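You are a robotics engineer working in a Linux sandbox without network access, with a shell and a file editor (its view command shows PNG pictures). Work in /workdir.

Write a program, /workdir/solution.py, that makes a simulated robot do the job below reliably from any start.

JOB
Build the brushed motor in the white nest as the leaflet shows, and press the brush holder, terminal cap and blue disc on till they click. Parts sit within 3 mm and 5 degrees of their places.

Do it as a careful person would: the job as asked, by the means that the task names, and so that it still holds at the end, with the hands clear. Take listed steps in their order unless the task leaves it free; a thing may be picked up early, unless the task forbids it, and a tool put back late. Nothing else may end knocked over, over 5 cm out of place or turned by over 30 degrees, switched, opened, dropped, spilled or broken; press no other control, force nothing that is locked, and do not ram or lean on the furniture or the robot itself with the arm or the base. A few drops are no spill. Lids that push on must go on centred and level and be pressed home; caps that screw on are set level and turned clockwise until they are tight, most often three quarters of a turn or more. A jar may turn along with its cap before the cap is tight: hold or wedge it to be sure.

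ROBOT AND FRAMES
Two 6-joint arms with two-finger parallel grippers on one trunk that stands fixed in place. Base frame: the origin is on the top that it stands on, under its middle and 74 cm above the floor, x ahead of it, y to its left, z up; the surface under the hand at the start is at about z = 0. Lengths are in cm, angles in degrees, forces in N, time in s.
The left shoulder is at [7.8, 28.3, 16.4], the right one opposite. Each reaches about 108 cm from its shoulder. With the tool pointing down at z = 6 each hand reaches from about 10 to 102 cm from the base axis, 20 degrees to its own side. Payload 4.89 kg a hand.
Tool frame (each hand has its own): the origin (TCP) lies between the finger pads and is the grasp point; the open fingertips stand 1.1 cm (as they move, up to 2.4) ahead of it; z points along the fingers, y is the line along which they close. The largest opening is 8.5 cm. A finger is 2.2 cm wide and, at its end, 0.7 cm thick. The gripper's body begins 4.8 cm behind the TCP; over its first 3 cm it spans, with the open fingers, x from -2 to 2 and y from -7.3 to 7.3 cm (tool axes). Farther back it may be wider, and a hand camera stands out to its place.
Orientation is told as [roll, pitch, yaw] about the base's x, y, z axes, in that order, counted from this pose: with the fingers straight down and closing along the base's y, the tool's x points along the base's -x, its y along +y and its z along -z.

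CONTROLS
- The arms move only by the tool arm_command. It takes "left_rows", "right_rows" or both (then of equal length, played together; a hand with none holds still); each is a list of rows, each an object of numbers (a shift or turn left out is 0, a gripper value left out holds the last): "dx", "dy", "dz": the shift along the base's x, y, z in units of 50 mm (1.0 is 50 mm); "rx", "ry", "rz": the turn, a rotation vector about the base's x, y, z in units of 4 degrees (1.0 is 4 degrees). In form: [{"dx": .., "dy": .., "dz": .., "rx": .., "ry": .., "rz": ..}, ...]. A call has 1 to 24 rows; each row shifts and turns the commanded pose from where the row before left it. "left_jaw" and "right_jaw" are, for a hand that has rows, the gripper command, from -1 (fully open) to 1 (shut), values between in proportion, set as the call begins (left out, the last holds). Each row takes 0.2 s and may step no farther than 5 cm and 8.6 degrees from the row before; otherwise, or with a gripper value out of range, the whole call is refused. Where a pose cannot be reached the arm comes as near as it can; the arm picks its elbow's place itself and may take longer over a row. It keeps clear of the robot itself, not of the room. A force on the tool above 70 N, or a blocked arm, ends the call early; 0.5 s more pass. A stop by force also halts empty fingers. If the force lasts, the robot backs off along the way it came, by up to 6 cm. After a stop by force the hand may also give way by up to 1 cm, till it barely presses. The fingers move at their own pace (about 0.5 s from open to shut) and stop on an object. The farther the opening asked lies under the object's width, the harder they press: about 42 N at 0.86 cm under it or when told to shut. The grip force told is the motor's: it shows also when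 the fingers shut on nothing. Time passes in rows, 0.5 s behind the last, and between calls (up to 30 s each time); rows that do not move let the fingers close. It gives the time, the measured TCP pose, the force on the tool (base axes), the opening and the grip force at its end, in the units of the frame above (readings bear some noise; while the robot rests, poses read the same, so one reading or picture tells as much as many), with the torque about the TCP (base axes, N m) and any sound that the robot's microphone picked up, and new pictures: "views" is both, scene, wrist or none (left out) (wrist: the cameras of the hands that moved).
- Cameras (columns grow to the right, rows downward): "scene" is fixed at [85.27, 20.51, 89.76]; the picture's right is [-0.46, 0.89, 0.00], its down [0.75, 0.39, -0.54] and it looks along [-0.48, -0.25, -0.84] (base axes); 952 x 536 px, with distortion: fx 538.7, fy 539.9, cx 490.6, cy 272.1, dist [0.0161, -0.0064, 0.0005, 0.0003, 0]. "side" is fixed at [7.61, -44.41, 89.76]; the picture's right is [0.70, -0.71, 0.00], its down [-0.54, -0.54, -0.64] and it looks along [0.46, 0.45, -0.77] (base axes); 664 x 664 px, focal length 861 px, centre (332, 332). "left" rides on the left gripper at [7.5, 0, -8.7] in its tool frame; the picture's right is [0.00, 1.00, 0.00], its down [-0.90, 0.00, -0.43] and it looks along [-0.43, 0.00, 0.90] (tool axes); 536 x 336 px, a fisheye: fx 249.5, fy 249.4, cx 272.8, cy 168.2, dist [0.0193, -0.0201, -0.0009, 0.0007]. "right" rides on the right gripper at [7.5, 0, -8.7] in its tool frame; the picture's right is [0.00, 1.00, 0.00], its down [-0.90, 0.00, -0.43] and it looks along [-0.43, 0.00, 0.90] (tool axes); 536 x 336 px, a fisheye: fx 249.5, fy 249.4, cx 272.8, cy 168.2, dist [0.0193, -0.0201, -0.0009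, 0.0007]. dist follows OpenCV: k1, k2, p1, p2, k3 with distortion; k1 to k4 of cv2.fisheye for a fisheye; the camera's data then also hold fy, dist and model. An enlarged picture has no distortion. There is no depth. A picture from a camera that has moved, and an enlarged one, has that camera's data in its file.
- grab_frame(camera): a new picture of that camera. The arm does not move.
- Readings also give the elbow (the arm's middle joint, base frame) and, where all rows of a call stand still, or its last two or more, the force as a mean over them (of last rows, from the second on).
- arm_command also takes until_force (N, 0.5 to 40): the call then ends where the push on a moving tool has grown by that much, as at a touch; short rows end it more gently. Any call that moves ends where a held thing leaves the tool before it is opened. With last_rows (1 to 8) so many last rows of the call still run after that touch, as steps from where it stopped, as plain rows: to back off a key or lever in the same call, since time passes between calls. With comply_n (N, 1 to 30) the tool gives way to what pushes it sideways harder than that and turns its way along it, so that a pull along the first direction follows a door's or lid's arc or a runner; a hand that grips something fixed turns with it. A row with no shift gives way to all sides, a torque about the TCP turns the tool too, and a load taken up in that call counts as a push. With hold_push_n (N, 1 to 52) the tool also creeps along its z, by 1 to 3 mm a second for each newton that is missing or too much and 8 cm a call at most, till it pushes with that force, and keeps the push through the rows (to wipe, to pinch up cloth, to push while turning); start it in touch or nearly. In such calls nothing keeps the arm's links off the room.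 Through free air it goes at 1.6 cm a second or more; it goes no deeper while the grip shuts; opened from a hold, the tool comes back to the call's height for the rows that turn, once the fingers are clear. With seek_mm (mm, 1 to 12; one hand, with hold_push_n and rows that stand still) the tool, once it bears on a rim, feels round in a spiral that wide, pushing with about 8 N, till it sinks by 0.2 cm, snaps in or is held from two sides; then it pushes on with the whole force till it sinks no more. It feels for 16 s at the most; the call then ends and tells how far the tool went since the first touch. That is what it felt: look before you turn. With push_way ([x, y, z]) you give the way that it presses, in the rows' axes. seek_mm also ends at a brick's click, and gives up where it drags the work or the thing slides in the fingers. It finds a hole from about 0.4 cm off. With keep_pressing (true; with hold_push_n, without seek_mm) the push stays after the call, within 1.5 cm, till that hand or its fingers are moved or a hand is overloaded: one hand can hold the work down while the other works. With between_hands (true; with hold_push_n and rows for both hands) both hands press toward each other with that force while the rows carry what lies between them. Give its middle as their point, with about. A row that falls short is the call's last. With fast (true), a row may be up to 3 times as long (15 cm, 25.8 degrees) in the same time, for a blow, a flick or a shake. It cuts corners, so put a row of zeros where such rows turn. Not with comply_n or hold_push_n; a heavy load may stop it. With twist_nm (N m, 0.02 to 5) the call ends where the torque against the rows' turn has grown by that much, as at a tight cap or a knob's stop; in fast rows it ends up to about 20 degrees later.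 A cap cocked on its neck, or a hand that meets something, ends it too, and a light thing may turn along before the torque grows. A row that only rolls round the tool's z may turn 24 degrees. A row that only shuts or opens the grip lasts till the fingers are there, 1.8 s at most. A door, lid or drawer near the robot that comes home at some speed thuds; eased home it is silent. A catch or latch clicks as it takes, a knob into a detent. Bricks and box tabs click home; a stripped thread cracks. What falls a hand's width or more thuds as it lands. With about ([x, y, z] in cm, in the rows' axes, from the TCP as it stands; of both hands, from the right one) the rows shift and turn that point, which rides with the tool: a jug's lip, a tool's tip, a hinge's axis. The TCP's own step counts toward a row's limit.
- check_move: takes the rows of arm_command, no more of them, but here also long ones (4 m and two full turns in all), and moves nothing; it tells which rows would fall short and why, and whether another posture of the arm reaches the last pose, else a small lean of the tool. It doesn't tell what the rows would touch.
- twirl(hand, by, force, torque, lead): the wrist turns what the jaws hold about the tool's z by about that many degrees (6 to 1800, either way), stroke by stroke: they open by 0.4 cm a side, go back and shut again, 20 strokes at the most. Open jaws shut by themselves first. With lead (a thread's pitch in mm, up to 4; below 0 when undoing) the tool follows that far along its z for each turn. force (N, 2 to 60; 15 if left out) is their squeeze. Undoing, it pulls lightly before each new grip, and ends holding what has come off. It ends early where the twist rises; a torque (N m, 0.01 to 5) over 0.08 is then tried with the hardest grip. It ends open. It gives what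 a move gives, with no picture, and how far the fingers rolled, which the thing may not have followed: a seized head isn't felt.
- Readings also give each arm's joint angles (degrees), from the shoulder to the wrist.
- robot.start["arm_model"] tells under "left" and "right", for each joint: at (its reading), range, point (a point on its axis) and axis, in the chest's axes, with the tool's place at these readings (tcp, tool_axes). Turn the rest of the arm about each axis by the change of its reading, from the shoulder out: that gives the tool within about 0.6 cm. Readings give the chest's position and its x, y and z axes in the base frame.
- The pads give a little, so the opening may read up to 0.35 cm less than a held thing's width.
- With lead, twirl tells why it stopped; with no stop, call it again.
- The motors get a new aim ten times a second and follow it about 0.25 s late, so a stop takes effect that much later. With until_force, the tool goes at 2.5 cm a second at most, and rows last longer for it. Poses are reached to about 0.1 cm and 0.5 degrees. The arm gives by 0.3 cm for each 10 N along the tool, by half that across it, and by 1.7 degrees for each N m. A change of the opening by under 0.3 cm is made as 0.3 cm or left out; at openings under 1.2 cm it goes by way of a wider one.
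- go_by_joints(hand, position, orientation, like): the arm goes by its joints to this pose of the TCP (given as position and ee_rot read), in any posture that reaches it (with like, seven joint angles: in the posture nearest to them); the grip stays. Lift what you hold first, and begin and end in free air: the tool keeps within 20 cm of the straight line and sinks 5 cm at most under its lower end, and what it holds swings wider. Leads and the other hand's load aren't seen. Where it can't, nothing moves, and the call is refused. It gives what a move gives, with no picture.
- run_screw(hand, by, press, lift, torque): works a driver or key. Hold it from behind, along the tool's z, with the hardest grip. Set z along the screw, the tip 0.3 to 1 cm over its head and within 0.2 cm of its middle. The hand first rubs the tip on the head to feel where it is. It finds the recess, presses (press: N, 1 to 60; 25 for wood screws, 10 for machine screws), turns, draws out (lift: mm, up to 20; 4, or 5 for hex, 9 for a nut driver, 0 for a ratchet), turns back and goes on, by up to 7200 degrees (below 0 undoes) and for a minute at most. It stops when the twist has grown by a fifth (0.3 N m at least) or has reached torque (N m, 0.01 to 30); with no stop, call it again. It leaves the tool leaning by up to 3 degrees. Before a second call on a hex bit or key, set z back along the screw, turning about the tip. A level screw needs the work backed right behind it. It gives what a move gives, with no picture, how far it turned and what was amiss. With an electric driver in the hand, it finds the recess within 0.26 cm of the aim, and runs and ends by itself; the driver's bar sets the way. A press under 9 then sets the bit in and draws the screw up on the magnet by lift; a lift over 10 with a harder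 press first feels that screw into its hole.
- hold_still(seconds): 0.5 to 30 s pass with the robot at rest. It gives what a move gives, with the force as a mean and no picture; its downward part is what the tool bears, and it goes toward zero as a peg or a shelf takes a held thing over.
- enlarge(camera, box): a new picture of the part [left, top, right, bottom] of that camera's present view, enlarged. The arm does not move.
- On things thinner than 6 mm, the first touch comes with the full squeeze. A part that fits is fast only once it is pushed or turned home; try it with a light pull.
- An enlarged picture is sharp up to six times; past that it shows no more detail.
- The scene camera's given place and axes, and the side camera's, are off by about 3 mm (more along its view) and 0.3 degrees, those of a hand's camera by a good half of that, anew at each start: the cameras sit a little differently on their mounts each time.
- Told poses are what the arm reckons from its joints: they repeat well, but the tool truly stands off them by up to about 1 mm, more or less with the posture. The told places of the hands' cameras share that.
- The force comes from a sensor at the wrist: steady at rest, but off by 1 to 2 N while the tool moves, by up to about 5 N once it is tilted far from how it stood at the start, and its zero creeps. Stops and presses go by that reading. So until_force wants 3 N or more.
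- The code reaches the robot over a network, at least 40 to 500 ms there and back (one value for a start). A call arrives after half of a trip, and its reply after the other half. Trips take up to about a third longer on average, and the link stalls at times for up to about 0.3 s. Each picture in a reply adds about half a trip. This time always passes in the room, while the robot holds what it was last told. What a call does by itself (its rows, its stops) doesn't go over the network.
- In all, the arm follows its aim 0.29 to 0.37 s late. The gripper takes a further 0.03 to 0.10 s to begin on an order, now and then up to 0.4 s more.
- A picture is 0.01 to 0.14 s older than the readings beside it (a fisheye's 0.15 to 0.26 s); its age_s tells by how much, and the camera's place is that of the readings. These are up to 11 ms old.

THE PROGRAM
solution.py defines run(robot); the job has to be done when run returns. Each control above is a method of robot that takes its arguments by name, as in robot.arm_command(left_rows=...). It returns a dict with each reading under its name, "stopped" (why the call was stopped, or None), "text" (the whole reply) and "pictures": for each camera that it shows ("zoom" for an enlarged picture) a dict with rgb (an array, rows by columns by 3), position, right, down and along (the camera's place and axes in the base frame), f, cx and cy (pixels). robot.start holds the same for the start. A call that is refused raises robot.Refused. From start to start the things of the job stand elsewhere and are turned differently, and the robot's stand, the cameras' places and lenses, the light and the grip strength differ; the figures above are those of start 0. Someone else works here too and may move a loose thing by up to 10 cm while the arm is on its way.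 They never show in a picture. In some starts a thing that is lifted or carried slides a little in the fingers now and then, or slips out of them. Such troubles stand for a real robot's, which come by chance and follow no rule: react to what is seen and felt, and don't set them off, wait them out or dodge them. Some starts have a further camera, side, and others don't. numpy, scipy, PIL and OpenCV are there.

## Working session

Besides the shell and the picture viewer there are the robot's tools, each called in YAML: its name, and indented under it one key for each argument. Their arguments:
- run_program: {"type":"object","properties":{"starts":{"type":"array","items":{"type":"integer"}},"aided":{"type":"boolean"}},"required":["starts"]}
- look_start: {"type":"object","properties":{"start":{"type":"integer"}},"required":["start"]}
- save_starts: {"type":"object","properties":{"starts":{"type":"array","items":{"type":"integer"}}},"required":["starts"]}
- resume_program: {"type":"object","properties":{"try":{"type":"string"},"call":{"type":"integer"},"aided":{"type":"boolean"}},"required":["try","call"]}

Start 0 reads:
time: 0.0
left_position: [63.16, 35.81, 27.62]
left_ee_rot: [0.0, -0.1, 0.1]
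left_contact_force: [0.0, 0.0, 0.0]
left_wrist_torque: [0.0, 0.0, 0.0]
left_opening: 8.53
left_grip_force: 0.1
left_joint angles: [-7.4, 9.7, 0.0, 89.8, 99.6, 89.9, -7.3]
left_elbow: [13.21, 42.2, 58.3]
right_position: [57.07, -27.55, 32.21]
right_ee_rot: [0.0, 0.0, 0.0]
right_contact_force: [0.0, 0.0, 0.0]
right_wrist_torque: [0.0, 0.0, 0.0]
right_opening: 8.53
right_grip_force: 0.2
right_joint angles: [1.2, 3.0, 0.0, 90.5, 93.5, 90.0, 1.2]
right_elbow: [8.2, -41.31, 58.81]
chest position: [-0.02, 0.01, 16.41]
chest axes: [[1.0, -0.0004, 0.0], [0.0004, 1.0, 0.0], [0.0, 0.0, 1.0]]
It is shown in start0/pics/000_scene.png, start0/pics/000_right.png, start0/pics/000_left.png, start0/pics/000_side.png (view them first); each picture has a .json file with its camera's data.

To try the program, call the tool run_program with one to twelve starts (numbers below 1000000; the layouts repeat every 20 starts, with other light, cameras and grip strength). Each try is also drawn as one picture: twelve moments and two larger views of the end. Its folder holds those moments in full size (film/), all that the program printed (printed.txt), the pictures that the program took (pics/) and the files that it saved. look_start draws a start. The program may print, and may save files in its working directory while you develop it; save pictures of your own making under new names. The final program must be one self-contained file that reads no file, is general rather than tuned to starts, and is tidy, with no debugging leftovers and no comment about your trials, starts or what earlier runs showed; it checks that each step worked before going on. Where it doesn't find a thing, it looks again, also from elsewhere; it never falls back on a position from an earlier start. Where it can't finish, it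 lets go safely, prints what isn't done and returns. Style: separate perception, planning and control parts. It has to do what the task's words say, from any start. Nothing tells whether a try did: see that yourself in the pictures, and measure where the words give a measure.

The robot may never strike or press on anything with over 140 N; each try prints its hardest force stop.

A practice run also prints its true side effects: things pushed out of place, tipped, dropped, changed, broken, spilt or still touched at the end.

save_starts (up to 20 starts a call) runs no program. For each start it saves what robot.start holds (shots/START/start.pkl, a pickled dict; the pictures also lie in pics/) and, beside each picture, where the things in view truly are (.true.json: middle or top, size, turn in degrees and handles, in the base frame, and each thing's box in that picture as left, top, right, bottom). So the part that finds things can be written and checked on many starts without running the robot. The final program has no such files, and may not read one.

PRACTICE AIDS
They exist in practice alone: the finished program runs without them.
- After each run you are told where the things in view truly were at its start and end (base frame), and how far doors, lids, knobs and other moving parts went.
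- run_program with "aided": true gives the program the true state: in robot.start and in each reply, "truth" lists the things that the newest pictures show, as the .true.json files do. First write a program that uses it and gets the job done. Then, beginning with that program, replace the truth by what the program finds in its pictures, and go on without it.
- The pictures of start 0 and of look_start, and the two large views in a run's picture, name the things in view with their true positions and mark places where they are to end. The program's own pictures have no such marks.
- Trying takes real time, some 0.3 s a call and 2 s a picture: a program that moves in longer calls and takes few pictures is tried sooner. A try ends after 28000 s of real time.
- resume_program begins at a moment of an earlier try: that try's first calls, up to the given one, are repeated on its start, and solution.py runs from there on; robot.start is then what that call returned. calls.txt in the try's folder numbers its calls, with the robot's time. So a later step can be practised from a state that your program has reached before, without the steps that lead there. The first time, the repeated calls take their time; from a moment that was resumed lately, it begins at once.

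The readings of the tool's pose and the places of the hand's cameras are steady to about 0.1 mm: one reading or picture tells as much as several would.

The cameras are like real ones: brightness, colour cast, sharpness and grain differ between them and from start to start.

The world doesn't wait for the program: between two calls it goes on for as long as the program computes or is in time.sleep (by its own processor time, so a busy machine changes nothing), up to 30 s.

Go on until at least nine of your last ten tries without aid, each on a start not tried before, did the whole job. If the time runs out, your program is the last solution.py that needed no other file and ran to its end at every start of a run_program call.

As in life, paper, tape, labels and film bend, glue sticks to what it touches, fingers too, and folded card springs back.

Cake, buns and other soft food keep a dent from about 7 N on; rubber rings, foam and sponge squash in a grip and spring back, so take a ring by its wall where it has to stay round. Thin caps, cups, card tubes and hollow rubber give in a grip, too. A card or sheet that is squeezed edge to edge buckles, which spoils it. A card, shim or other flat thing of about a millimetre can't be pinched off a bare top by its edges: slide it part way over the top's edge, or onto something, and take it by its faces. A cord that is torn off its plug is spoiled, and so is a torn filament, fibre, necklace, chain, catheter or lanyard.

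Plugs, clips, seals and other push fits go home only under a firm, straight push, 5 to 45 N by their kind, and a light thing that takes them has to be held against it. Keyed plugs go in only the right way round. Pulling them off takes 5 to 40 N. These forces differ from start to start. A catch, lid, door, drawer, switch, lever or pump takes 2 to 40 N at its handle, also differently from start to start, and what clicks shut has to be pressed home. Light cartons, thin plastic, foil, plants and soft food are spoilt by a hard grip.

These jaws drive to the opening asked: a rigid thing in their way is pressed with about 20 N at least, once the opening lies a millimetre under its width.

```bash
cd /workdir; ls -laR . | head -50; for f in start0/pics/*.json; do echo $f; cat $f; echo; done; nproc; free -g; python3 -c "import cv2, numpy, scipy; print(cv2.__version__, numpy.__version__, scipy.__version__)"
```

```text
.:
total 16
drwxr-xr-x  4 agent agent 4096 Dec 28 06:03 .
drwxr-xr-x 22 root  root  4096 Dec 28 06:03 ..
drwxr-xr-x  2 agent agent 4096 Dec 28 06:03 pics
drwxr-xr-x  3 agent agent 4096 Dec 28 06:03 start0

./pics:
total 8
drwxr-xr-x 2 agent agent 4096 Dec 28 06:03 .
drwxr-xr-x 4 agent agent 4096 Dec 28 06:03 ..

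./start0:
total 12
drwxr-xr-x 3 agent agent 4096 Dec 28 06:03 .
drwxr-xr-x 4 agent agent 4096 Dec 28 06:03 ..
drwxr-xr-x 2 agent agent 4096 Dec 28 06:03 pics

./start0/pics:
total 1864
drwxr-xr-x 2 agent agent   4096 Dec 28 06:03 .
drwxr-xr-x 3 agent agent   4096 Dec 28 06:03 ..
-rw-r--r-- 1 agent agent    265 Jan  1  1970 000_left.json
-rw-r--r-- 1 agent agent 247965 Jan  1  1970 000_left.png
-rw-r--r-- 1 agent agent    271 Jan  1  1970 000_right.json
-rw-r--r-- 1 agent agent 286895 Jan  1  1970 000_right.png
-rw-r--r-- 1 agent agent    271 Jan  1  1970 000_scene.json
-rw-r--r-- 1 agent agent 647429 Jan  1  1970 000_scene.png
-rw-r--r-- 1 agent agent    195 Jan  1  1970 000_side.json
-rw-r--r-- 1 agent agent 691142 Jan  1  1970 000_side.png
start0/pics/000_left.json
{"position": [55.67, 35.87, 36.33], "right": [0.0001, 1.0, -0.0], "down": [0.9023, -0.0, 0.4312], "along": [0.4312, -0.0001, -0.9023], "f": 249.5, "cx": 272.8, "cy": 168.2, "fy": 249.4, "dist": [0.0193, -0.0201, -0.0009, 0.0007], "model": "fisheye", "age_s": 0.195}
start0/pics/000_right.json
{"position": [49.51, -27.51, 40.98], "right": [0.0019, 1.0, 0.0004], "down": [0.9031, -0.0019, 0.4295], "along": [0.4295, -0.0003, -0.9031], "f": 249.5, "cx": 272.8, "cy": 168.2, "fy": 249.4, "dist": [0.0193, -0.0201, -0.0009, 0.0007], "model": "fisheye", "age_s": 0.205}
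start0/pics/000_scene.json
{"position": [85.27, 20.51, 89.76], "right": [-0.4598, 0.888, 0.0], "down": [0.746, 0.3863, -0.5425], "along": [-0.4817, -0.2494, -0.8401], "f": 538.7, "cx": 490.6, "cy": 272.1, "fy": 539.9, "dist": [0.0161, -0.0064, 0.0005, 0.0003, 0], "model": "radial", "age_s": 0.056}
start0/pics/000_side.json
{"position": [7.61, -44.41, 89.76], "right": [0.7049, -0.7093, 0.0], "down": [-0.5435, -0.5401, -0.6426], "along": [0.4558, 0.4529, -0.7662], "f": 861.3, "cx": 332.0, "cy": 332.0, "age_s": 0.066}
2
               total        used        free      shared  buff/cache   available
Mem:               3           0           3           0           0           3
Swap:              0           0           0
4.12.0 2.3.5 1.16.1
```

View /workdir/start0/pics/000_scene.png

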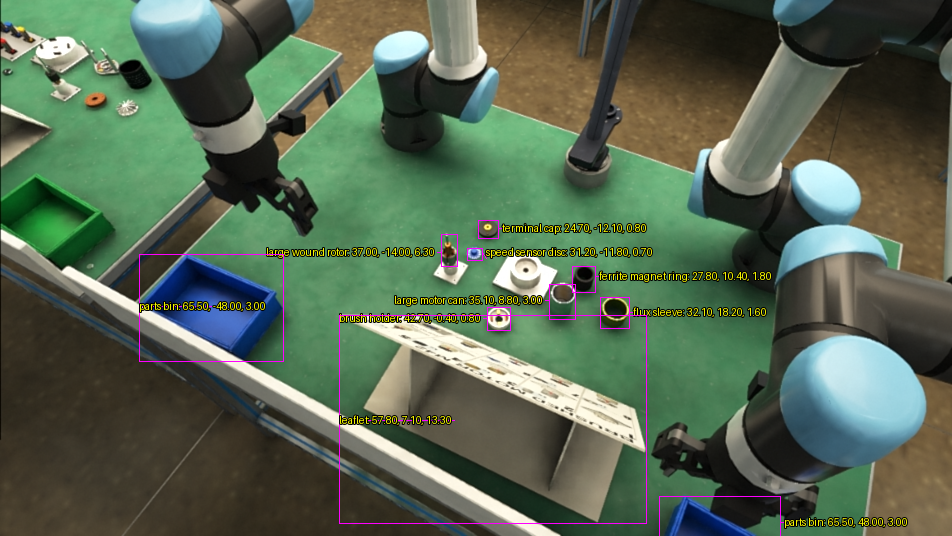

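View /workdir/start0/pics/000_right.png

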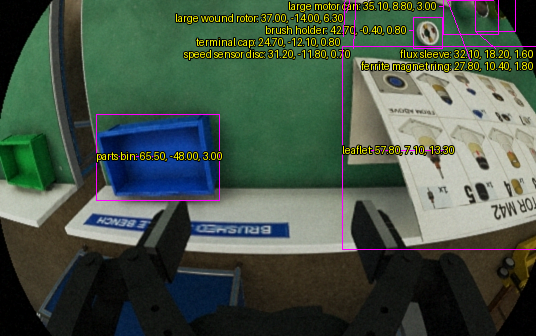

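View /workdir/start0/pics/000_left.png

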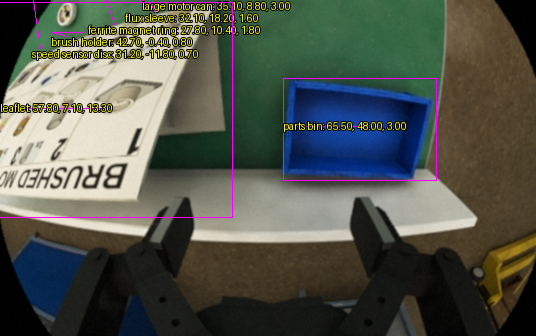

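View /workdir/start0/pics/000_side.png

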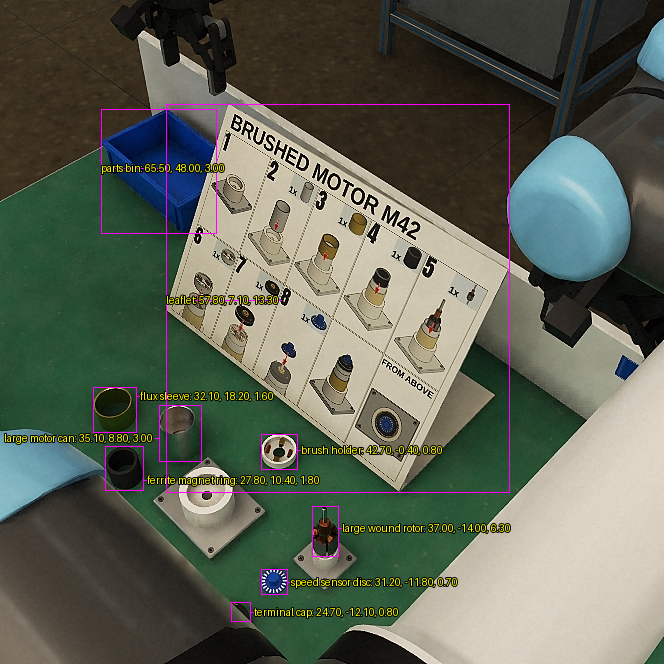

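save_starts:
  starts: [0,1,2,3,4,5,6,7,8,9,10,11,12,13,14,15,16,17,18,19]

```text
shots/0: start.pkl, pics/000_scene.true.json, pics/000_right.true.json, pics/000_left.true.json, pics/000_side.true.json
shots/1: start.pkl, pics/000_scene.true.json, pics/000_right.true.json, pics/000_left.true.json, pics/000_side.true.json
shots/2: start.pkl, pics/000_scene.true.json, pics/000_right.true.json, pics/000_left.true.json, pics/000_side.true.json
shots/3: start.pkl, pics/000_scene.true.json, pics/000_right.true.json, pics/000_left.true.json, pics/000_side.true.json
shots/4: start.pkl, pics/000_scene.true.json, pics/000_right.true.json, pics/000_left.true.json, pics/000_side.true.json
shots/5: start.pkl, pics/000_scene.true.json, pics/000_right.true.json, pics/000_left.true.json, pics/000_side.true.json
shots/6: start.pkl, pics/000_scene.true.json, pics/000_right.true.json, pics/000_left.true.json, pics/000_side.true.json
shots/7: start.pkl, pics/000_scene.true.json, pics/000_right.true.json, pics/000_left.true.json, pics/000_side.true.json
shots/8: start.pkl, pics/000_scene.true.json, pics/000_right.true.json, pics/000_left.true.json, pics/000_side.true.json
shots/9: start.pkl, pics/000_scene.true.json, pics/000_right.true.json, pics/000_left.true.json, pics/000_side.true.json
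shots/10: start.pkl, pics/000_scene.true.json, pics/000_right.true.json, pics/000_left.true.json, pics/000_side.true.json
shots/11: start.pkl, pics/000_scene.true.json, pics/000_right.true.json, pics/000_left.true.json, pics/000_side.true.json
shots/12: start.pkl, pics/000_scene.true.json, pics/000_right.true.json, pics/000_left.true.json, pics/000_side.true.json
shots/13: start.pkl, pics/000_scene.true.json, pics/000_right.true.json, pics/000_left.true.json, pics/000_side.true.json
shots/14: start.pkl, pics/000_scene.true.json, pics/000_right.true.json, pics/000_left.true.json, pics/000_side.true.json
shots/15: start.pkl, pics/000_scene.true.json, pics/000_right.true.json, pics/000_left.true.json, pics/000_side.true.json
shots/16: start.pkl, pics/000_scene.true.json, pics/000_right.true.json, pics/000_left.true.json, pics/000_side.true.json
shots/17: start.pkl, pics/000_scene.true.json, pics/000_right.true.json, pics/000_left.true.json, pics/000_side.true.json
shots/18: start.pkl, pics/000_scene.true.json, pics/000_right.true.json, pics/000_left.true.json, pics/000_side.true.json
shots/19: start.pkl, pics/000_scene.true.json, pics/000_right.true.json, pics/000_left.true.json, pics/000_side.true.json
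```

```bash
cd /workdir; ls shots/0/pics shots/1/pics; cat shots/0/pics/000_scene.true.json; echo; python3 -c "
import pickle
s=pickle.load(open('shots/0/start.pkl','rb'))
for k,v in s.items():
    if k=='pictures':
        for c,p in v.items(): print(c,{a:(b if a!='rgb' else b.shape) for a,b in p.items()})
    else: print(k,':',v)
"
```

```text
shots/0/pics:
000_left.json
000_left.png
000_left.true.json
000_right.json
000_right.png
000_right.true.json
000_scene.json
000_scene.png
000_scene.true.json
000_side.json
000_side.png
000_side.true.json

shots/1/pics:
000_left.json
000_left.png
000_left.true.json
000_right.json
000_right.png
000_right.true.json
000_scene.json
000_scene.png
000_scene.true.json
000_side.json
000_side.png
000_side.true.json
{"time_s": 0.0, "things": [{"name": "large motor can", "centre": [35.1, 8.8, 3.0], "size": [4.2, 4.2, 6.0], "yaw": 99.0, "tilt": 0, "foot_top_z": [0.0, 6.0], "box": [549, 284, 575, 319]}, {"name": "flux sleeve", "centre": [32.1, 18.2, 1.6], "size": [4.7, 4.7, 3.2], "yaw": -115.0, "tilt": 0, "foot_top_z": [0.0, 3.2], "box": [600, 297, 629, 328]}, {"name": "ferrite magnet ring", "centre": [27.8, 10.4, 1.8], "size": [3.8, 3.8, 3.6], "yaw": -4.0, "tilt": 0, "foot_top_z": [0.0, 3.6], "box": [572, 266, 595, 292]}, {"name": "large wound rotor", "centre": [37.0, -14.0, 6.3], "size": [2.8, 2.8, 11.4], "yaw": -90.0, "tilt": 0, "foot_top_z": [0.6, 12.0], "box": [441, 234, 457, 266]}, {"name": "brush holder", "centre": [42.7, -0.4, 0.8], "size": [4.2, 4.2, 1.5], "yaw": 31.0, "tilt": 0, "foot_top_z": [0.0, 1.5], "box": [487, 307, 510, 330]}, {"name": "terminal cap", "centre": [24.7, -12.1, 0.8], "size": [4.2, 4.2, 1.5], "yaw": 26.0, "tilt": 0, "foot_top_z": [0.0, 1.5], "box": [478, 220, 498, 238]}, {"name": "speed sensor disc", "centre": [31.2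, -11.8, 0.7], "size": [2.9, 2.9, 1.3], "yaw": 100.0, "tilt": 0, "foot_top_z": [0.0, 1.3], "box": [467, 248, 482, 260]}, {"name": "parts bin", "centre": [65.5, 48.0, 3.0], "size": [20.0, 12.0, 6.0], "yaw": -93.0, "tilt": 0, "foot_top_z": [0.0, 6.0], "box": [659, 496, 780, 549]}, {"name": "leaflet", "centre": [57.8, 7.1, 13.3], "size": [42.0, 19.3, 26.5], "yaw": -88.0, "tilt": 0, "foot_top_z": [0.0, 26.5], "box": [339, 315, 646, 523]}, {"name": "parts bin", "centre": [65.5, -48.0, 3.0], "size": [20.0, 12.0, 6.0], "yaw": -87.0, "tilt": 0, "foot_top_z": [0.0, 6.0], "box": [139, 254, 283, 361]}]}
stopped : None
text : time: 0.0
left_position: [63.16, 35.81, 27.62]
left_ee_rot: [0.0, -0.1, 0.1]
left_contact_force: [0.0, 0.0, 0.0]
left_wrist_torque: [0.0, 0.0, 0.0]
left_opening: 8.53
left_grip_force: 0.1
left_joint angles: [-7.4, 9.7, 0.0, 89.8, 99.6, 89.9, -7.3]
left_elbow: [13.21, 42.2, 58.3]
right_position: [57.07, -27.55, 32.21]
right_ee_rot: [0.0, 0.0, 0.0]
right_contact_force: [0.0, 0.0, 0.0]
right_wrist_torque: [0.0, 0.0, 0.0]
right_opening: 8.53
right_grip_force: 0.2
right_joint angles: [1.2, 3.0, 0.0, 90.5, 93.5, 90.0, 1.2]
right_elbow: [8.2, -41.31, 58.81]
chest position: [-0.02, 0.01, 16.41]
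chest axes: [[1.0, -0.0004, 0.0], [0.0004, 1.0, 0.0], [0.0, 0.0, 1.0]]
time : 0.0
left_position : [63.16, 35.81, 27.62]
left_ee_rot : [0.0, -0.1, 0.1]
left_contact_force : [0.0, 0.0, 0.0]
left_wrist_torque : [0.0, 0.0, 0.0]
left_opening : 8.53
left_grip_force : 0.1
left_joint angles : [-7.4, 9.7, 0.0, 89.8, 99.6, 89.9, -7.3]
left_elbow : [13.21, 42.2, 58.3]
right_position : [57.07, -27.55, 32.21]
right_ee_rot : [0.0, 0.0, 0.0]
right_contact_force : [0.0, 0.0, 0.0]
right_wrist_torque : [0.0, 0.0, 0.0]
right_opening : 8.53
right_grip_force : 0.2
right_joint angles : [1.2, 3.0, 0.0, 90.5, 93.5, 90.0, 1.2]
right_elbow : [8.2, -41.31, 58.81]
chest position : [-0.02, 0.01, 16.41]
chest axes : [[1.0, -0.0004, 0.0], [0.0004, 1.0, 0.0], [0.0, 0.0, 1.0]]
scene {'position': array([85.27, 20.51, 89.76]), 'right': array([-0.4598,  0.888 ,  0.    ]), 'down': array([ 0.746 ,  0.3863, -0.5425]), 'along': array([-0.4817, -0.2494, -0.8401]), 'f': 538.7, 'cx': 490.6, 'cy': 272.1, 'fy': 539.9, 'dist': array([ 0.0161, -0.0064,  0.0005,  0.0003,  0.    ]), 'model': 'radial', 'age_s': 0.056, 'rgb': (536, 952, 3)}
right {'position': array([ 49.51, -27.51,  40.98]), 'right': array([1.9e-03, 1.0e+00, 4.0e-04]), 'down': array([ 0.9031, -0.0019,  0.4295]), 'along': array([ 4.295e-01, -3.000e-04, -9.031e-01]), 'f': 249.5, 'cx': 272.8, 'cy': 168.2, 'fy': 249.4, 'dist': array([ 0.0193, -0.0201, -0.0009,  0.0007]), 'model': 'fisheye', 'age_s': 0.205, 'rgb': (336, 536, 3)}
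left {'position': array([55.67, 35.87, 36.33]), 'right': array([ 1.e-04,  1.e+00, -0.e+00]), 'down': array([ 0.9023, -0.    ,  0.4312]), 'along': array([ 4.312e-01, -1.000e-04, -9.023e-01]), 'f': 249.5, 'cx': 272.8, 'cy': 168.2, 'fy': 249.4, 'dist': array([ 0.0193, -0.0201, -0.0009,  0.0007]), 'model': 'fisheye', 'age_s': 0.195, 'rgb': (336, 536, 3)}
side {'position': array([  7.61, -44.41,  89.76]), 'right': array([ 0.7049, -0.7093,  0.    ]), 'down': array([-0.5435, -0.5401, -0.6426]), 'along': array([ 0.4558,  0.4529, -0.7662]), 'f': 861.3, 'cx': 332.0, 'cy': 332.0, 'age_s': 0.066, 'rgb': (664, 664, 3)}
arm_model : {'left': {'at': [-7.36, 9.73, 0.0, 89.8, 99.64, 89.95, -7.28], 'range': [[-170.0, 170.0], [-95.0, 112.0], [0.0, 0.0], [2.0, 164.0], [-66.0, 273.0], [-170.0, 170.0], [-175.0, 175.0]], 'point': [[6.0, 42.0, 0.0], [7.77, 28.31, 0.0], [7.77, 28.31, 0.0], [13.21, 42.23, 41.89], [51.56, 47.18, 35.4], [53.18, 34.58, 35.4], [63.12, 35.85, 25.42]], 'axis': [[0.0, 0.0, -1.0], [-0.128, 0.9918, 0.0], [0.0, 0.0, 0.0], [-0.128, 0.9918, 0.0], [0.128, -0.9918, 0.0], [0.9918, 0.128, 0.0018], [-0.0019, 0.0007, 1.0]], 'slides': [False, False, False, False, False, False, False], 'tcp': [63.15, 35.84, 11.21], 'tool_axes': [[-1.0, -0.0014, -0.0019], [-0.0014, 1.0, -0.0007], [0.0019, -0.0007, -1.0]]}, 'right': {'at': [1.2, 3.03, 0.0, 90.53, 93.55, 90.0, 1.23], 'range': [[-170.0, 170.0], [-95.0, 112.0], [0.0, 0.0], [2.0, 164.0], [-66.0, 273.0], [-170.0, 170.0], [-175.0, 175.0]], 'point': [[6.0, -42.0, 0.0], [5.71, -28.2, 0.0], [5.71, -28.2, 0.0], [8.23, -41.25, 42.44], [47.35, -40.43, 40.01], [47.08, -27.73, 40.01], [57.08, -27.52, 30.01]], 'axis': [[0.0, 0.0, 1.0], [-0.021, 0.9998, 0.0], [0.0, 0.0, 0.0], [-0.021, 0.9998, 0.0], [0.021, -0.9998, 0.0], [-0.9998, -0.021, 0.0003], [-0.0003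, -0.0001, -1.0]], 'slides': [False, False, False, False, False, False, False], 'tcp': [57.07, -27.52, 15.8], 'tool_axes': [[-1.0, 0.0005, 0.0003], [0.0005, 1.0, -0.0001], [-0.0003, -0.0001, -1.0]]}}
```

```bash
cd /workdir; cat > /tmp/a.py <<'E'
import pickle, json, cv2, numpy as np
ims=[]
for i in range(20):
    s=pickle.load(open(f'shots/{i}/start.pkl','rb'))
    t=json.load(open(f'shots/{i}/pics/000_scene.true.json'))
    print(i, list(s['pictures']), s['left_position'], s['right_position'], s['chest position'], s['pictures']['scene']['position'], s['pictures']['scene']['f'], s['pictures']['scene']['rgb'].shape, s['pictures']['left']['rgb'].shape, s['pictures']['left']['f'], s['pictures']['left'].get('model'))
    for th in t['things']: print('    ',th['name'],th['centre'],th['size'],th['yaw'])
    ims.append(s['pictures']['scene']['rgb'])
for k in range(0,20,4):
    im=[cv2.resize(x,(952,536)) for x in ims[k:k+4]]
    cv2.imwrite(f'/tmp/sc{k}.png', np.vstack([np.hstack(im[:2]),np.hstack(im[2:])])[:,:,::-1])
E
python3 /tmp/a.py
```

```text
0 ['scene', 'right', 'left', 'side'] [63.16, 35.81, 27.62] [57.07, -27.55, 32.21] [-0.02, 0.01, 16.41] [85.27 20.51 89.76] 538.7 (536, 952, 3) (336, 536, 3) 249.5 fisheye
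     large motor can [35.1, 8.8, 3.0] [4.2, 4.2, 6.0] 99.0
     flux sleeve [32.1, 18.2, 1.6] [4.7, 4.7, 3.2] -115.0
     ferrite magnet ring [27.8, 10.4, 1.8] [3.8, 3.8, 3.6] -4.0
     large wound rotor [37.0, -14.0, 6.3] [2.8, 2.8, 11.4] -90.0
     brush holder [42.7, -0.4, 0.8] [4.2, 4.2, 1.5] 31.0
     terminal cap [24.7, -12.1, 0.8] [4.2, 4.2, 1.5] 26.0
     speed sensor disc [31.2, -11.8, 0.7] [2.9, 2.9, 1.3] 100.0
     parts bin [65.5, 48.0, 3.0] [20.0, 12.0, 6.0] -93.0
     leaflet [57.8, 7.1, 13.3] [42.0, 19.3, 26.5] -88.0
     parts bin [65.5, -48.0, 3.0] [20.0, 12.0, 6.0] -87.0
1 ['scene', 'right', 'left', 'side'] [49.11, 52.45, 33.66] [47.34, 3.07, 31.79] [-0.01, -0.01, 16.38] [86.24 25.53 79.8 ] 731.5 (536, 952, 3) (336, 536, 3) 249.5 fisheye
     large motor can [29.6, 18.9, 3.0] [4.2, 4.2, 6.0] -96.0
     flux sleeve [2.3, 19.4, 1.6] [4.7, 4.7, 3.2] 63.0
     ferrite magnet ring [19.2, 3.9, 1.8] [3.8, 3.8, 3.6] -146.0
     large wound rotor [27.0, 1.0, 6.3] [2.8, 2.8, 11.4] -90.0
     brush holder [11.0, -4.1, 0.8] [4.2, 4.2, 1.5] 175.0
     terminal cap [24.2, -7.8, 0.8] [4.2, 4.2, 1.5] -169.0
     speed sensor disc [32.5, 11.5, 0.7] [2.9, 2.9, 1.3] -118.0
     leaflet [49.9, 7.2, 13.3] [42.0, 19.3, 26.5] -84.0
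     parts bin [55.5, 63.0, 3.0] [20.0, 12.0, 6.0] -93.0
2 ['scene', 'right', 'left', 'side'] [49.0, 56.15, 27.01] [47.45, 0.09, 34.02] [-0.01, -0.01, 16.39] [ 30.14 -64.1   66.74] 658.5 (536, 952, 3) (336, 536, 3) 249.5 fisheye
     large motor can [20.3, 19.0, 3.0] [4.2, 4.2, 6.0] 128.0
     flux sleeve [10.7, 14.9, 1.6] [4.7, 4.7, 3.2] -15.0
     ferrite magnet ring [25.7, 31.6, 1.8] [3.8, 3.8, 3.6] 60.0
     large wound rotor [22.0, -9.0, 6.3] [2.8, 2.8, 11.4] -90.0
     brush holder [27.6, -1.9, 0.8] [4.2, 4.2, 1.5] 37.0
     terminal cap [22.6, -19.1, 0.8] [4.2, 4.2, 1.5] -46.0
     speed sensor disc [14.3, -5.1, 0.7] [2.9, 2.9, 1.3] 23.0
     parts bin [50.5, 53.0, 3.0] [20.0, 12.0, 6.0] -93.0
     leaflet [43.4, 4.2, 13.3] [42.0, 19.3, 26.5] -94.0
3 ['scene', 'right', 'left', 'side'] [60.31, 19.03, 25.51] [54.25, -33.15, 36.13] [-0.01, 0.0, 16.4] [-1.83 92.79 83.65] 731.5 (536, 952, 3) (336, 536, 3) 249.5 fisheye
     large motor can [25.9, 20.4, 3.0] [4.2, 4.2, 6.0] 95.0
     flux sleeve [45.4, 22.1, 1.6] [4.7, 4.7, 3.2] 94.0
     ferrite magnet ring [26.5, -5.3, 1.8] [3.8, 3.8, 3.6] 80.0
     large wound rotor [42.0, -19.0, 6.3] [2.8, 2.8, 11.4] -90.0
     brush holder [47.8, -10.1, 0.8] [4.2, 4.2, 1.5] -177.0
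     terminal cap [38.2, 9.2, 0.8] [4.2, 4.2, 1.5] 17.0
     speed sensor disc [35.6, -28.1, 0.7] [2.9, 2.9, 1.3] 169.0
     leaflet [65.5, -0.1, 13.3] [42.0, 19.3, 26.5] -89.0
     parts bin [70.5, 43.0, 3.0] [20.0, 12.0, 6.0] -93.0
     parts bin [70.5, -53.0, 3.0] [20.0, 12.0, 6.0] -87.0
4 ['scene', 'right', 'left', 'side'] [54.22, 14.46, 34.41] [53.6, -26.53, 32.11] [-0.02, 0.01, 16.39] [-20.78  94.88  79.12] 731.5 (536, 952, 3) (336, 536, 3) 249.5 fisheye
     large motor can [26.0, -11.2, 3.0] [4.2, 4.2, 6.0] -36.0
     flux sleeve [24.4, 6.9, 1.6] [4.7, 4.7, 3.2] -175.0
     ferrite magnet ring [25.3, 15.1, 1.8] [3.8, 3.8, 3.6] 26.0
     large wound rotor [42.0, -19.0, 6.3] [2.8, 2.8, 11.4] -90.0
     brush holder [40.0, 7.2, 0.8] [4.2, 4.2, 1.5] -88.0
     terminal cap [47.9, -9.6, 0.8] [4.2, 4.2, 1.5] 118.0
     speed sensor disc [9.4, -17.6, 0.7] [2.9, 2.9, 1.3] -30.0
     leaflet [62.5, -8.1, 13.3] [42.0, 19.3, 26.5] -89.0
     parts bin [70.5, -53.0, 3.0] [20.0, 12.0, 6.0] -87.0
5 ['scene', 'right', 'left', 'side'] [56.09, 35.86, 25.85] [53.58, -16.7, 31.76] [0.01, 0.02, 16.4] [91.28 19.56 74.06] 703.6 (536, 952, 3) (336, 536, 3) 249.5 fisheye
     large motor can [25.4, 22.8, 3.0] [4.2, 4.2, 6.0] 71.0
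     flux sleeve [17.5, 19.8, 1.6] [4.7, 4.7, 3.2] -5.0
     ferrite magnet ring [11.4, 6.5, 1.8] [3.8, 3.8, 3.6] 48.0
     large wound rotor [27.0, -4.0, 6.3] [2.8, 2.8, 11.4] -90.0
     brush holder [34.2, -8.8, 0.8] [4.2, 4.2, 1.5] -102.0
     terminal cap [6.4, -10.3, 0.8] [4.2, 4.2, 1.5] 141.0
     speed sensor disc [14.3, -15.6, 0.7] [2.9, 2.9, 1.3] 73.0
     leaflet [41.8, 22.3, 13.3] [42.0, 19.3, 26.5] -83.0
     parts bin [55.5, 58.0, 3.0] [20.0, 12.0, 6.0] -93.0
     parts bin [55.5, -38.0, 3.0] [20.0, 12.0, 6.0] -87.0
6 ['scene', 'right', 'left', 'side'] [64.5, 30.72, 29.15] [54.82, -12.02, 30.91] [-0.01, -0.01, 16.41] [-10.46   0.53  83.73] 442.6 (536, 952, 3) (336, 536, 3) 249.5 fisheye
     large motor can [18.1, 11.5, 3.0] [4.2, 4.2, 6.0] -130.0
     flux sleeve [19.1, 31.3, 1.6] [4.7, 4.7, 3.2] -69.0
     ferrite magnet ring [16.6, 21.1, 1.8] [3.8, 3.8, 3.6] 170.0
     large wound rotor [32.0, -9.0, 6.3] [2.8, 2.8, 11.4] -90.0
     brush holder [20.8, -20.6, 0.8] [4.2, 4.2, 1.5] -168.0
     terminal cap [1.3, -14.5, 0.8] [4.2, 4.2, 1.5] 59.0
     speed sensor disc [18.7, -6.8, 0.7] [2.9, 2.9, 1.3] -140.0
     leaflet [48.0, 5.6, 13.3] [42.0, 19.3, 26.5] -85.0
     parts bin [60.5, 53.0, 3.0] [20.0, 12.0, 6.0] -93.0
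     parts bin [60.5, -43.0, 3.0] [20.0, 12.0, 6.0] -87.0
7 ['scene', 'right', 'left', 'side'] [52.5, 32.73, 30.8] [52.41, -20.07, 34.91] [-0.01, -0.0, 16.41] [ 11.26 -73.36  75.1 ] 729.7 (536, 952, 3) (336, 536, 3) 249.5 fisheye
     large motor can [43.6, -7.8, 3.0] [4.2, 4.2, 6.0] -126.0
     flux sleeve [31.7, 10.2, 1.6] [4.7, 4.7, 3.2] 94.0
     ferrite magnet ring [35.9, 17.5, 1.8] [3.8, 3.8, 3.6] 162.0
     large wound rotor [42.0, -19.0, 6.3] [2.8, 2.8, 11.4] -90.0
     brush holder [13.5, 1.8, 0.8] [4.2, 4.2, 1.5] -6.0
     terminal cap [27.7, -34.2, 0.8] [4.2, 4.2, 1.5] -85.0
     speed sensor disc [25.4, 6.7, 0.7] [2.9, 2.9, 1.3] -38.0
     parts bin [70.5, 43.0, 3.0] [20.0, 12.0, 6.0] -93.0
     leaflet [63.2, 1.8, 13.3] [42.0, 19.3, 26.5] -74.0
8 ['scene', 'right', 'left', 'side'] [60.86, 28.67, 29.68] [50.81, -23.8, 35.37] [0.0, 0.0, 16.41] [  5.5  101.69  87.6 ] 731.5 (536, 952, 3) (336, 536, 3) 249.5 fisheye
     large motor can [27.6, -4.0, 3.0] [4.2, 4.2, 6.0] -160.0
     flux sleeve [38.5, 20.8, 1.6] [4.7, 4.7, 3.2] 160.0
     ferrite magnet ring [28.4, 33.3, 1.8] [3.8, 3.8, 3.6] 169.0
     large wound rotor [37.0, -4.0, 6.3] [2.8, 2.8, 11.4] -90.0
     brush holder [34.4, -21.7, 0.8] [4.2, 4.2, 1.5] -58.0
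     terminal cap [41.7, 8.8, 0.8] [4.2, 4.2, 1.5] 96.0
     speed sensor disc [22.9, -13.7, 0.7] [2.9, 2.9, 1.3] -43.0
     leaflet [58.4, 13.2, 13.3] [42.0, 19.3, 26.5] -96.0
     parts bin [65.5, -38.0, 3.0] [20.0, 12.0, 6.0] -87.0
     parts bin [65.5, 58.0, 3.0] [20.0, 12.0, 6.0] -93.0
9 ['scene', 'right', 'left', 'side'] [49.72, 33.04, 35.91] [58.55, -25.0, 26.14] [-0.02, 0.01, 16.38] [  9.74 -68.51  73.03] 731.5 (536, 952, 3) (336, 536, 3) 249.5 fisheye
     large motor can [27.0, 7.1, 3.0] [4.2, 4.2, 6.0] 180.0
     flux sleeve [26.1, -12.4, 1.6] [4.7, 4.7, 3.2] 13.0
     ferrite magnet ring [20.5, -2.4, 1.8] [3.8, 3.8, 3.6] 0.0
     large wound rotor [42.0, -19.0, 6.3] [2.8, 2.8, 11.4] -90.0
     brush holder [49.3, 6.8, 0.8] [4.2, 4.2, 1.5] -61.0
     terminal cap [34.4, -30.6, 0.8] [4.2, 4.2, 1.5] -49.0
     speed sensor disc [41.6, 9.1, 0.7] [2.9, 2.9, 1.3] 57.0
     leaflet [66.1, -5.6, 13.3] [42.0, 19.3, 26.5] -89.0
     parts bin [70.5, -53.0, 3.0] [20.0, 12.0, 6.0] -87.0
     parts bin [70.5, 43.0, 3.0] [20.0, 12.0, 6.0] -93.0
10 ['scene', 'right', 'left', 'side'] [31.4, 77.92, 34.68] [38.46, 5.65, 31.29] [0.0, -0.0, 16.41] [ 27.08 -58.53  67.45] 642.4 (536, 952, 3) (336, 536, 3) 249.5 fisheye
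     large motor can [29.4, 21.0, 3.0] [4.2, 4.2, 6.0] 166.0
     flux sleeve [27.4, 37.0, 1.6] [4.7, 4.7, 3.2] -94.0
     ferrite magnet ring [12.4, 22.8, 1.8] [3.8, 3.8, 3.6] -124.0
     large wound rotor [27.0, -4.0, 6.3] [2.8, 2.8, 11.4] -90.0
     brush holder [32.3, -12.2, 0.8] [4.2, 4.2, 1.5] 142.0
     terminal cap [21.9, -18.9, 0.8] [4.2, 4.2, 1.5] 23.0
     speed sensor disc [12.5, 16.0, 0.7] [2.9, 2.9, 1.3] -101.0
     leaflet [49.2, 10.5, 13.3] [42.0, 19.3, 26.5] -91.0
11 ['scene', 'right', 'left', 'side'] [54.23, 14.38, 29.92] [49.38, -26.65, 31.04] [0.01, 0.02, 16.4] [ 29.25 100.97  84.94] 731.5 (536, 952, 3) (336, 536, 3) 249.5 fisheye
     large motor can [19.3, 20.7, 3.0] [4.2, 4.2, 6.0] 100.0
     flux sleeve [28.5, 19.2, 1.6] [4.7, 4.7, 3.2] -28.0
     ferrite magnet ring [28.4, 9.1, 1.8] [3.8, 3.8, 3.6] -30.0
     large wound rotor [27.0, -14.0, 6.3] [2.8, 2.8, 11.4] -90.0
     brush holder [2.9, -27.2, 0.8] [4.2, 4.2, 1.5] 45.0
     terminal cap [-0.8, -12.6, 0.8] [4.2, 4.2, 1.5] -83.0
     speed sensor disc [12.7, -10.6, 0.7] [2.9, 2.9, 1.3] 153.0
     leaflet [50.6, 7.6, 13.3] [42.0, 19.3, 26.5] -96.0
     parts bin [55.5, -48.0, 3.0] [20.0, 12.0, 6.0] -87.0
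     parts bin [55.5, 48.0, 3.0] [20.0, 12.0, 6.0] -93.0
12 ['scene', 'right', 'left', 'side'] [46.46, 31.4, 32.22] [54.94, -11.35, 26.55] [-0.02, -0.01, 16.4] [-23.11 -22.05  87.  ] 731.5 (536, 952, 3) (336, 536, 3) 249.5 fisheye
     large motor can [40.6, 4.0, 3.0] [4.2, 4.2, 6.0] 106.0
     flux sleeve [32.8, 40.2, 1.6] [4.7, 4.7, 3.2] 171.0
     ferrite magnet ring [10.6, 14.2, 1.8] [3.8, 3.8, 3.6] -136.0
     large wound rotor [37.0, -4.0, 6.3] [2.8, 2.8, 11.4] -90.0
     brush holder [37.2, -12.1, 0.8] [4.2, 4.2, 1.5] -48.0
     terminal cap [15.9, 6.8, 0.8] [4.2, 4.2, 1.5] 68.0
     speed sensor disc [22.3, 15.0, 0.7] [2.9, 2.9, 1.3] -6.0
     leaflet [60.0, 18.1, 13.3] [42.0, 19.3, 26.5] -99.0
     parts bin [65.5, -38.0, 3.0] [20.0, 12.0, 6.0] -87.0
     parts bin [65.5, 58.0, 3.0] [20.0, 12.0, 6.0] -93.0
13 ['scene', 'right', 'left', 'side'] [47.87, 46.69, 26.6] [55.4, -8.73, 30.53] [-0.0, -0.01, 16.42] [ 28.85 -61.81  62.02] 726.4 (536, 952, 3) (336, 536, 3) 249.5 fisheye
     large motor can [11.1, 22.3, 3.0] [4.2, 4.2, 6.0] -42.0
     flux sleeve [19.0, 28.2, 1.6] [4.7, 4.7, 3.2] -100.0
     ferrite magnet ring [30.5, 7.4, 1.8] [3.8, 3.8, 3.6] -50.0
     large wound rotor [27.0, 1.0, 6.3] [2.8, 2.8, 11.4] -90.0
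     brush holder [12.1, 4.2, 0.8] [4.2, 4.2, 1.5] 130.0
     terminal cap [13.2, -4.6, 0.8] [4.2, 4.2, 1.5] 33.0
     speed sensor disc [25.2, -14.5, 0.7] [2.9, 2.9, 1.3] -126.0
     parts bin [55.5, 63.0, 3.0] [20.0, 12.0, 6.0] -93.0
     leaflet [49.1, 20.2, 13.3] [42.0, 19.3, 26.5] -100.0
     parts bin [55.5, -33.0, 3.0] [20.0, 12.0, 6.0] -87.0
14 ['scene', 'right', 'left', 'side'] [31.37, 75.34, 29.76] [47.43, -2.34, 29.85] [0.0, -0.0, 16.39] [-9.57  1.36 84.66] 439.5 (536, 952, 3) (336, 536, 3) 249.5 fisheye
     large motor can [33.7, 5.7, 3.0] [4.2, 4.2, 6.0] 13.0
     flux sleeve [10.6, 28.1, 1.6] [4.7, 4.7, 3.2] -157.0
     ferrite magnet ring [25.9, 36.9, 1.8] [3.8, 3.8, 3.6] -106.0
     large wound rotor [27.0, 1.0, 6.3] [2.8, 2.8, 11.4] -90.0
     brush holder [34.0, 16.6, 0.8] [4.2, 4.2, 1.5] 64.0
     terminal cap [18.4, 4.0, 0.8] [4.2, 4.2, 1.5] 14.0
     speed sensor disc [19.1, -10.8, 0.7] [2.9, 2.9, 1.3] -47.0
     leaflet [50.3, 18.5, 13.3] [42.0, 19.3, 26.5] -84.0
     parts bin [55.5, 63.0, 3.0] [20.0, 12.0, 6.0] -93.0
     parts bin [55.5, -33.0, 3.0] [20.0, 12.0, 6.0] -87.0
15 ['scene', 'right', 'left', 'side'] [51.09, 40.31, 29.09] [54.33, -13.9, 29.22] [-0.01, -0.0, 16.41] [101.49  49.03 107.67] 731.5 (536, 952, 3) (336, 536, 3) 249.5 fisheye
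     large motor can [14.9, 24.0, 3.0] [4.2, 4.2, 6.0] -66.0
     flux sleeve [23.2, 22.0, 1.6] [4.7, 4.7, 3.2] -145.0
     ferrite magnet ring [9.0, -9.2, 1.8] [3.8, 3.8, 3.6] 69.0
     large wound rotor [17.0, -9.0, 6.3] [2.8, 2.8, 11.4] -90.0
     brush holder [20.0, -19.7, 0.8] [4.2, 4.2, 1.5] 93.0
     terminal cap [25.1, -27.6, 0.8] [4.2, 4.2, 1.5] -164.0
     speed sensor disc [0.0, 11.7, 0.7] [2.9, 2.9, 1.3] -19.0
     parts bin [45.5, 53.0, 3.0] [20.0, 12.0, 6.0] -93.0
     leaflet [39.4, 16.0, 13.3] [42.0, 19.3, 26.5] -91.0
     parts bin [45.5, -43.0, 3.0] [20.0, 12.0, 6.0] -87.0
16 ['scene', 'right', 'left', 'side'] [52.37, 20.14, 32.24] [51.09, -23.08, 32.85] [-0.0, -0.02, 16.42] [85.6   8.38 76.67] 628.3 (536, 952, 3) (336, 536, 3) 249.5 fisheye
     large motor can [33.3, -12.7, 3.0] [4.2, 4.2, 6.0] -119.0
     flux sleeve [42.1, 17.6, 1.6] [4.7, 4.7, 3.2] -26.0
     ferrite magnet ring [27.7, 14.9, 1.8] [3.8, 3.8, 3.6] 43.0
     large wound rotor [42.0, -9.0, 6.3] [2.8, 2.8, 11.4] -90.0
     brush holder [24.5, 5.1, 0.8] [4.2, 4.2, 1.5] 115.0
     terminal cap [44.1, -25.0, 0.8] [4.2, 4.2, 1.5] 16.0
     speed sensor disc [25.3, -14.8, 0.7] [2.9, 2.9, 1.3] -25.0
     leaflet [61.1, 9.3, 13.3] [42.0, 19.3, 26.5] -89.0
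     parts bin [70.5, -43.0, 3.0] [20.0, 12.0, 6.0] -87.0
17 ['scene', 'right', 'left', 'side'] [61.34, 39.86, 34.89] [54.65, -12.48, 28.11] [0.01, -0.01, 16.41] [  5.11 -62.46  65.76] 731.5 (536, 952, 3) (336, 536, 3) 249.5 fisheye
     large motor can [24.0, 3.5, 3.0] [4.2, 4.2, 6.0] 176.0
     flux sleeve [20.7, 33.0, 1.6] [4.7, 4.7, 3.2] -97.0
     ferrite magnet ring [44.6, 8.7, 1.8] [3.8, 3.8, 3.6] -111.0
     large wound rotor [37.0, -4.0, 6.3] [2.8, 2.8, 11.4] -90.0
     brush holder [35.7, -15.4, 0.8] [4.2, 4.2, 1.5] 47.0
     terminal cap [13.7, -14.6, 0.8] [4.2, 4.2, 1.5] -37.0
     speed sensor disc [24.8, 17.5, 0.7] [2.9, 2.9, 1.3] 155.0
     leaflet [60.3, 8.5, 13.3] [42.0, 19.3, 26.5] -85.0
     parts bin [65.5, 58.0, 3.0] [20.0, 12.0, 6.0] -93.0
     parts bin [65.5, -38.0, 3.0] [20.0, 12.0, 6.0] -87.0
18 ['scene', 'right', 'left', 'side'] [46.74, 31.07, 25.95] [59.21, -8.62, 26.38] [-0.0, -0.01, 16.4] [83.36 22.62 73.34] 653.5 (536, 952, 3) (336, 536, 3) 249.5 fisheye
     large motor can [19.3, 23.3, 3.0] [4.2, 4.2, 6.0] 55.0
     flux sleeve [30.2, 30.9, 1.6] [4.7, 4.7, 3.2] -124.0
     ferrite magnet ring [8.7, 8.0, 1.8] [3.8, 3.8, 3.6] 159.0
     large wound rotor [32.0, -9.0, 6.3] [2.8, 2.8, 11.4] -90.0
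     brush holder [25.0, -27.3, 0.8] [4.2, 4.2, 1.5] 70.0
     terminal cap [35.0, 4.2, 0.8] [4.2, 4.2, 1.5] -28.0
     speed sensor disc [35.0, 14.0, 0.7] [2.9, 2.9, 1.3] 26.0
     leaflet [51.9, 14.8, 13.3] [42.0, 19.3, 26.5] -90.0
     parts bin [60.5, 53.0, 3.0] [20.0, 12.0, 6.0] -93.0
     parts bin [60.5, -43.0, 3.0] [20.0, 12.0, 6.0] -87.0
19 ['scene', 'right', 'left', 'side'] [52.51, 19.81, 26.57] [54.29, -38.79, 26.03] [0.0, 0.01, 16.41] [ 91.65 -21.26  80.34] 719.7 (536, 952, 3) (336, 536, 3) 249.5 fisheye
     large motor can [46.9, 3.0, 3.0] [4.2, 4.2, 6.0] 161.0
     flux sleeve [18.7, 31.7, 1.6] [4.7, 4.7, 3.2] -116.0
     ferrite magnet ring [30.0, 15.9, 1.8] [3.8, 3.8, 3.6] 61.0
     large wound rotor [42.0, -9.0, 6.3] [2.8, 2.8, 11.4] -90.0
     brush holder [41.5, -27.8, 0.8] [4.2, 4.2, 1.5] 110.0
     terminal cap [40.8, 16.9, 0.8] [4.2, 4.2, 1.5] -114.0
     speed sensor disc [22.6, -17.8, 0.7] [2.9, 2.9, 1.3] -135.0
     parts bin [70.5, -43.0, 3.0] [20.0, 12.0, 6.0] -87.0
     leaflet [63.0, -3.0, 13.3] [42.0, 19.3, 26.5] -93.0
```

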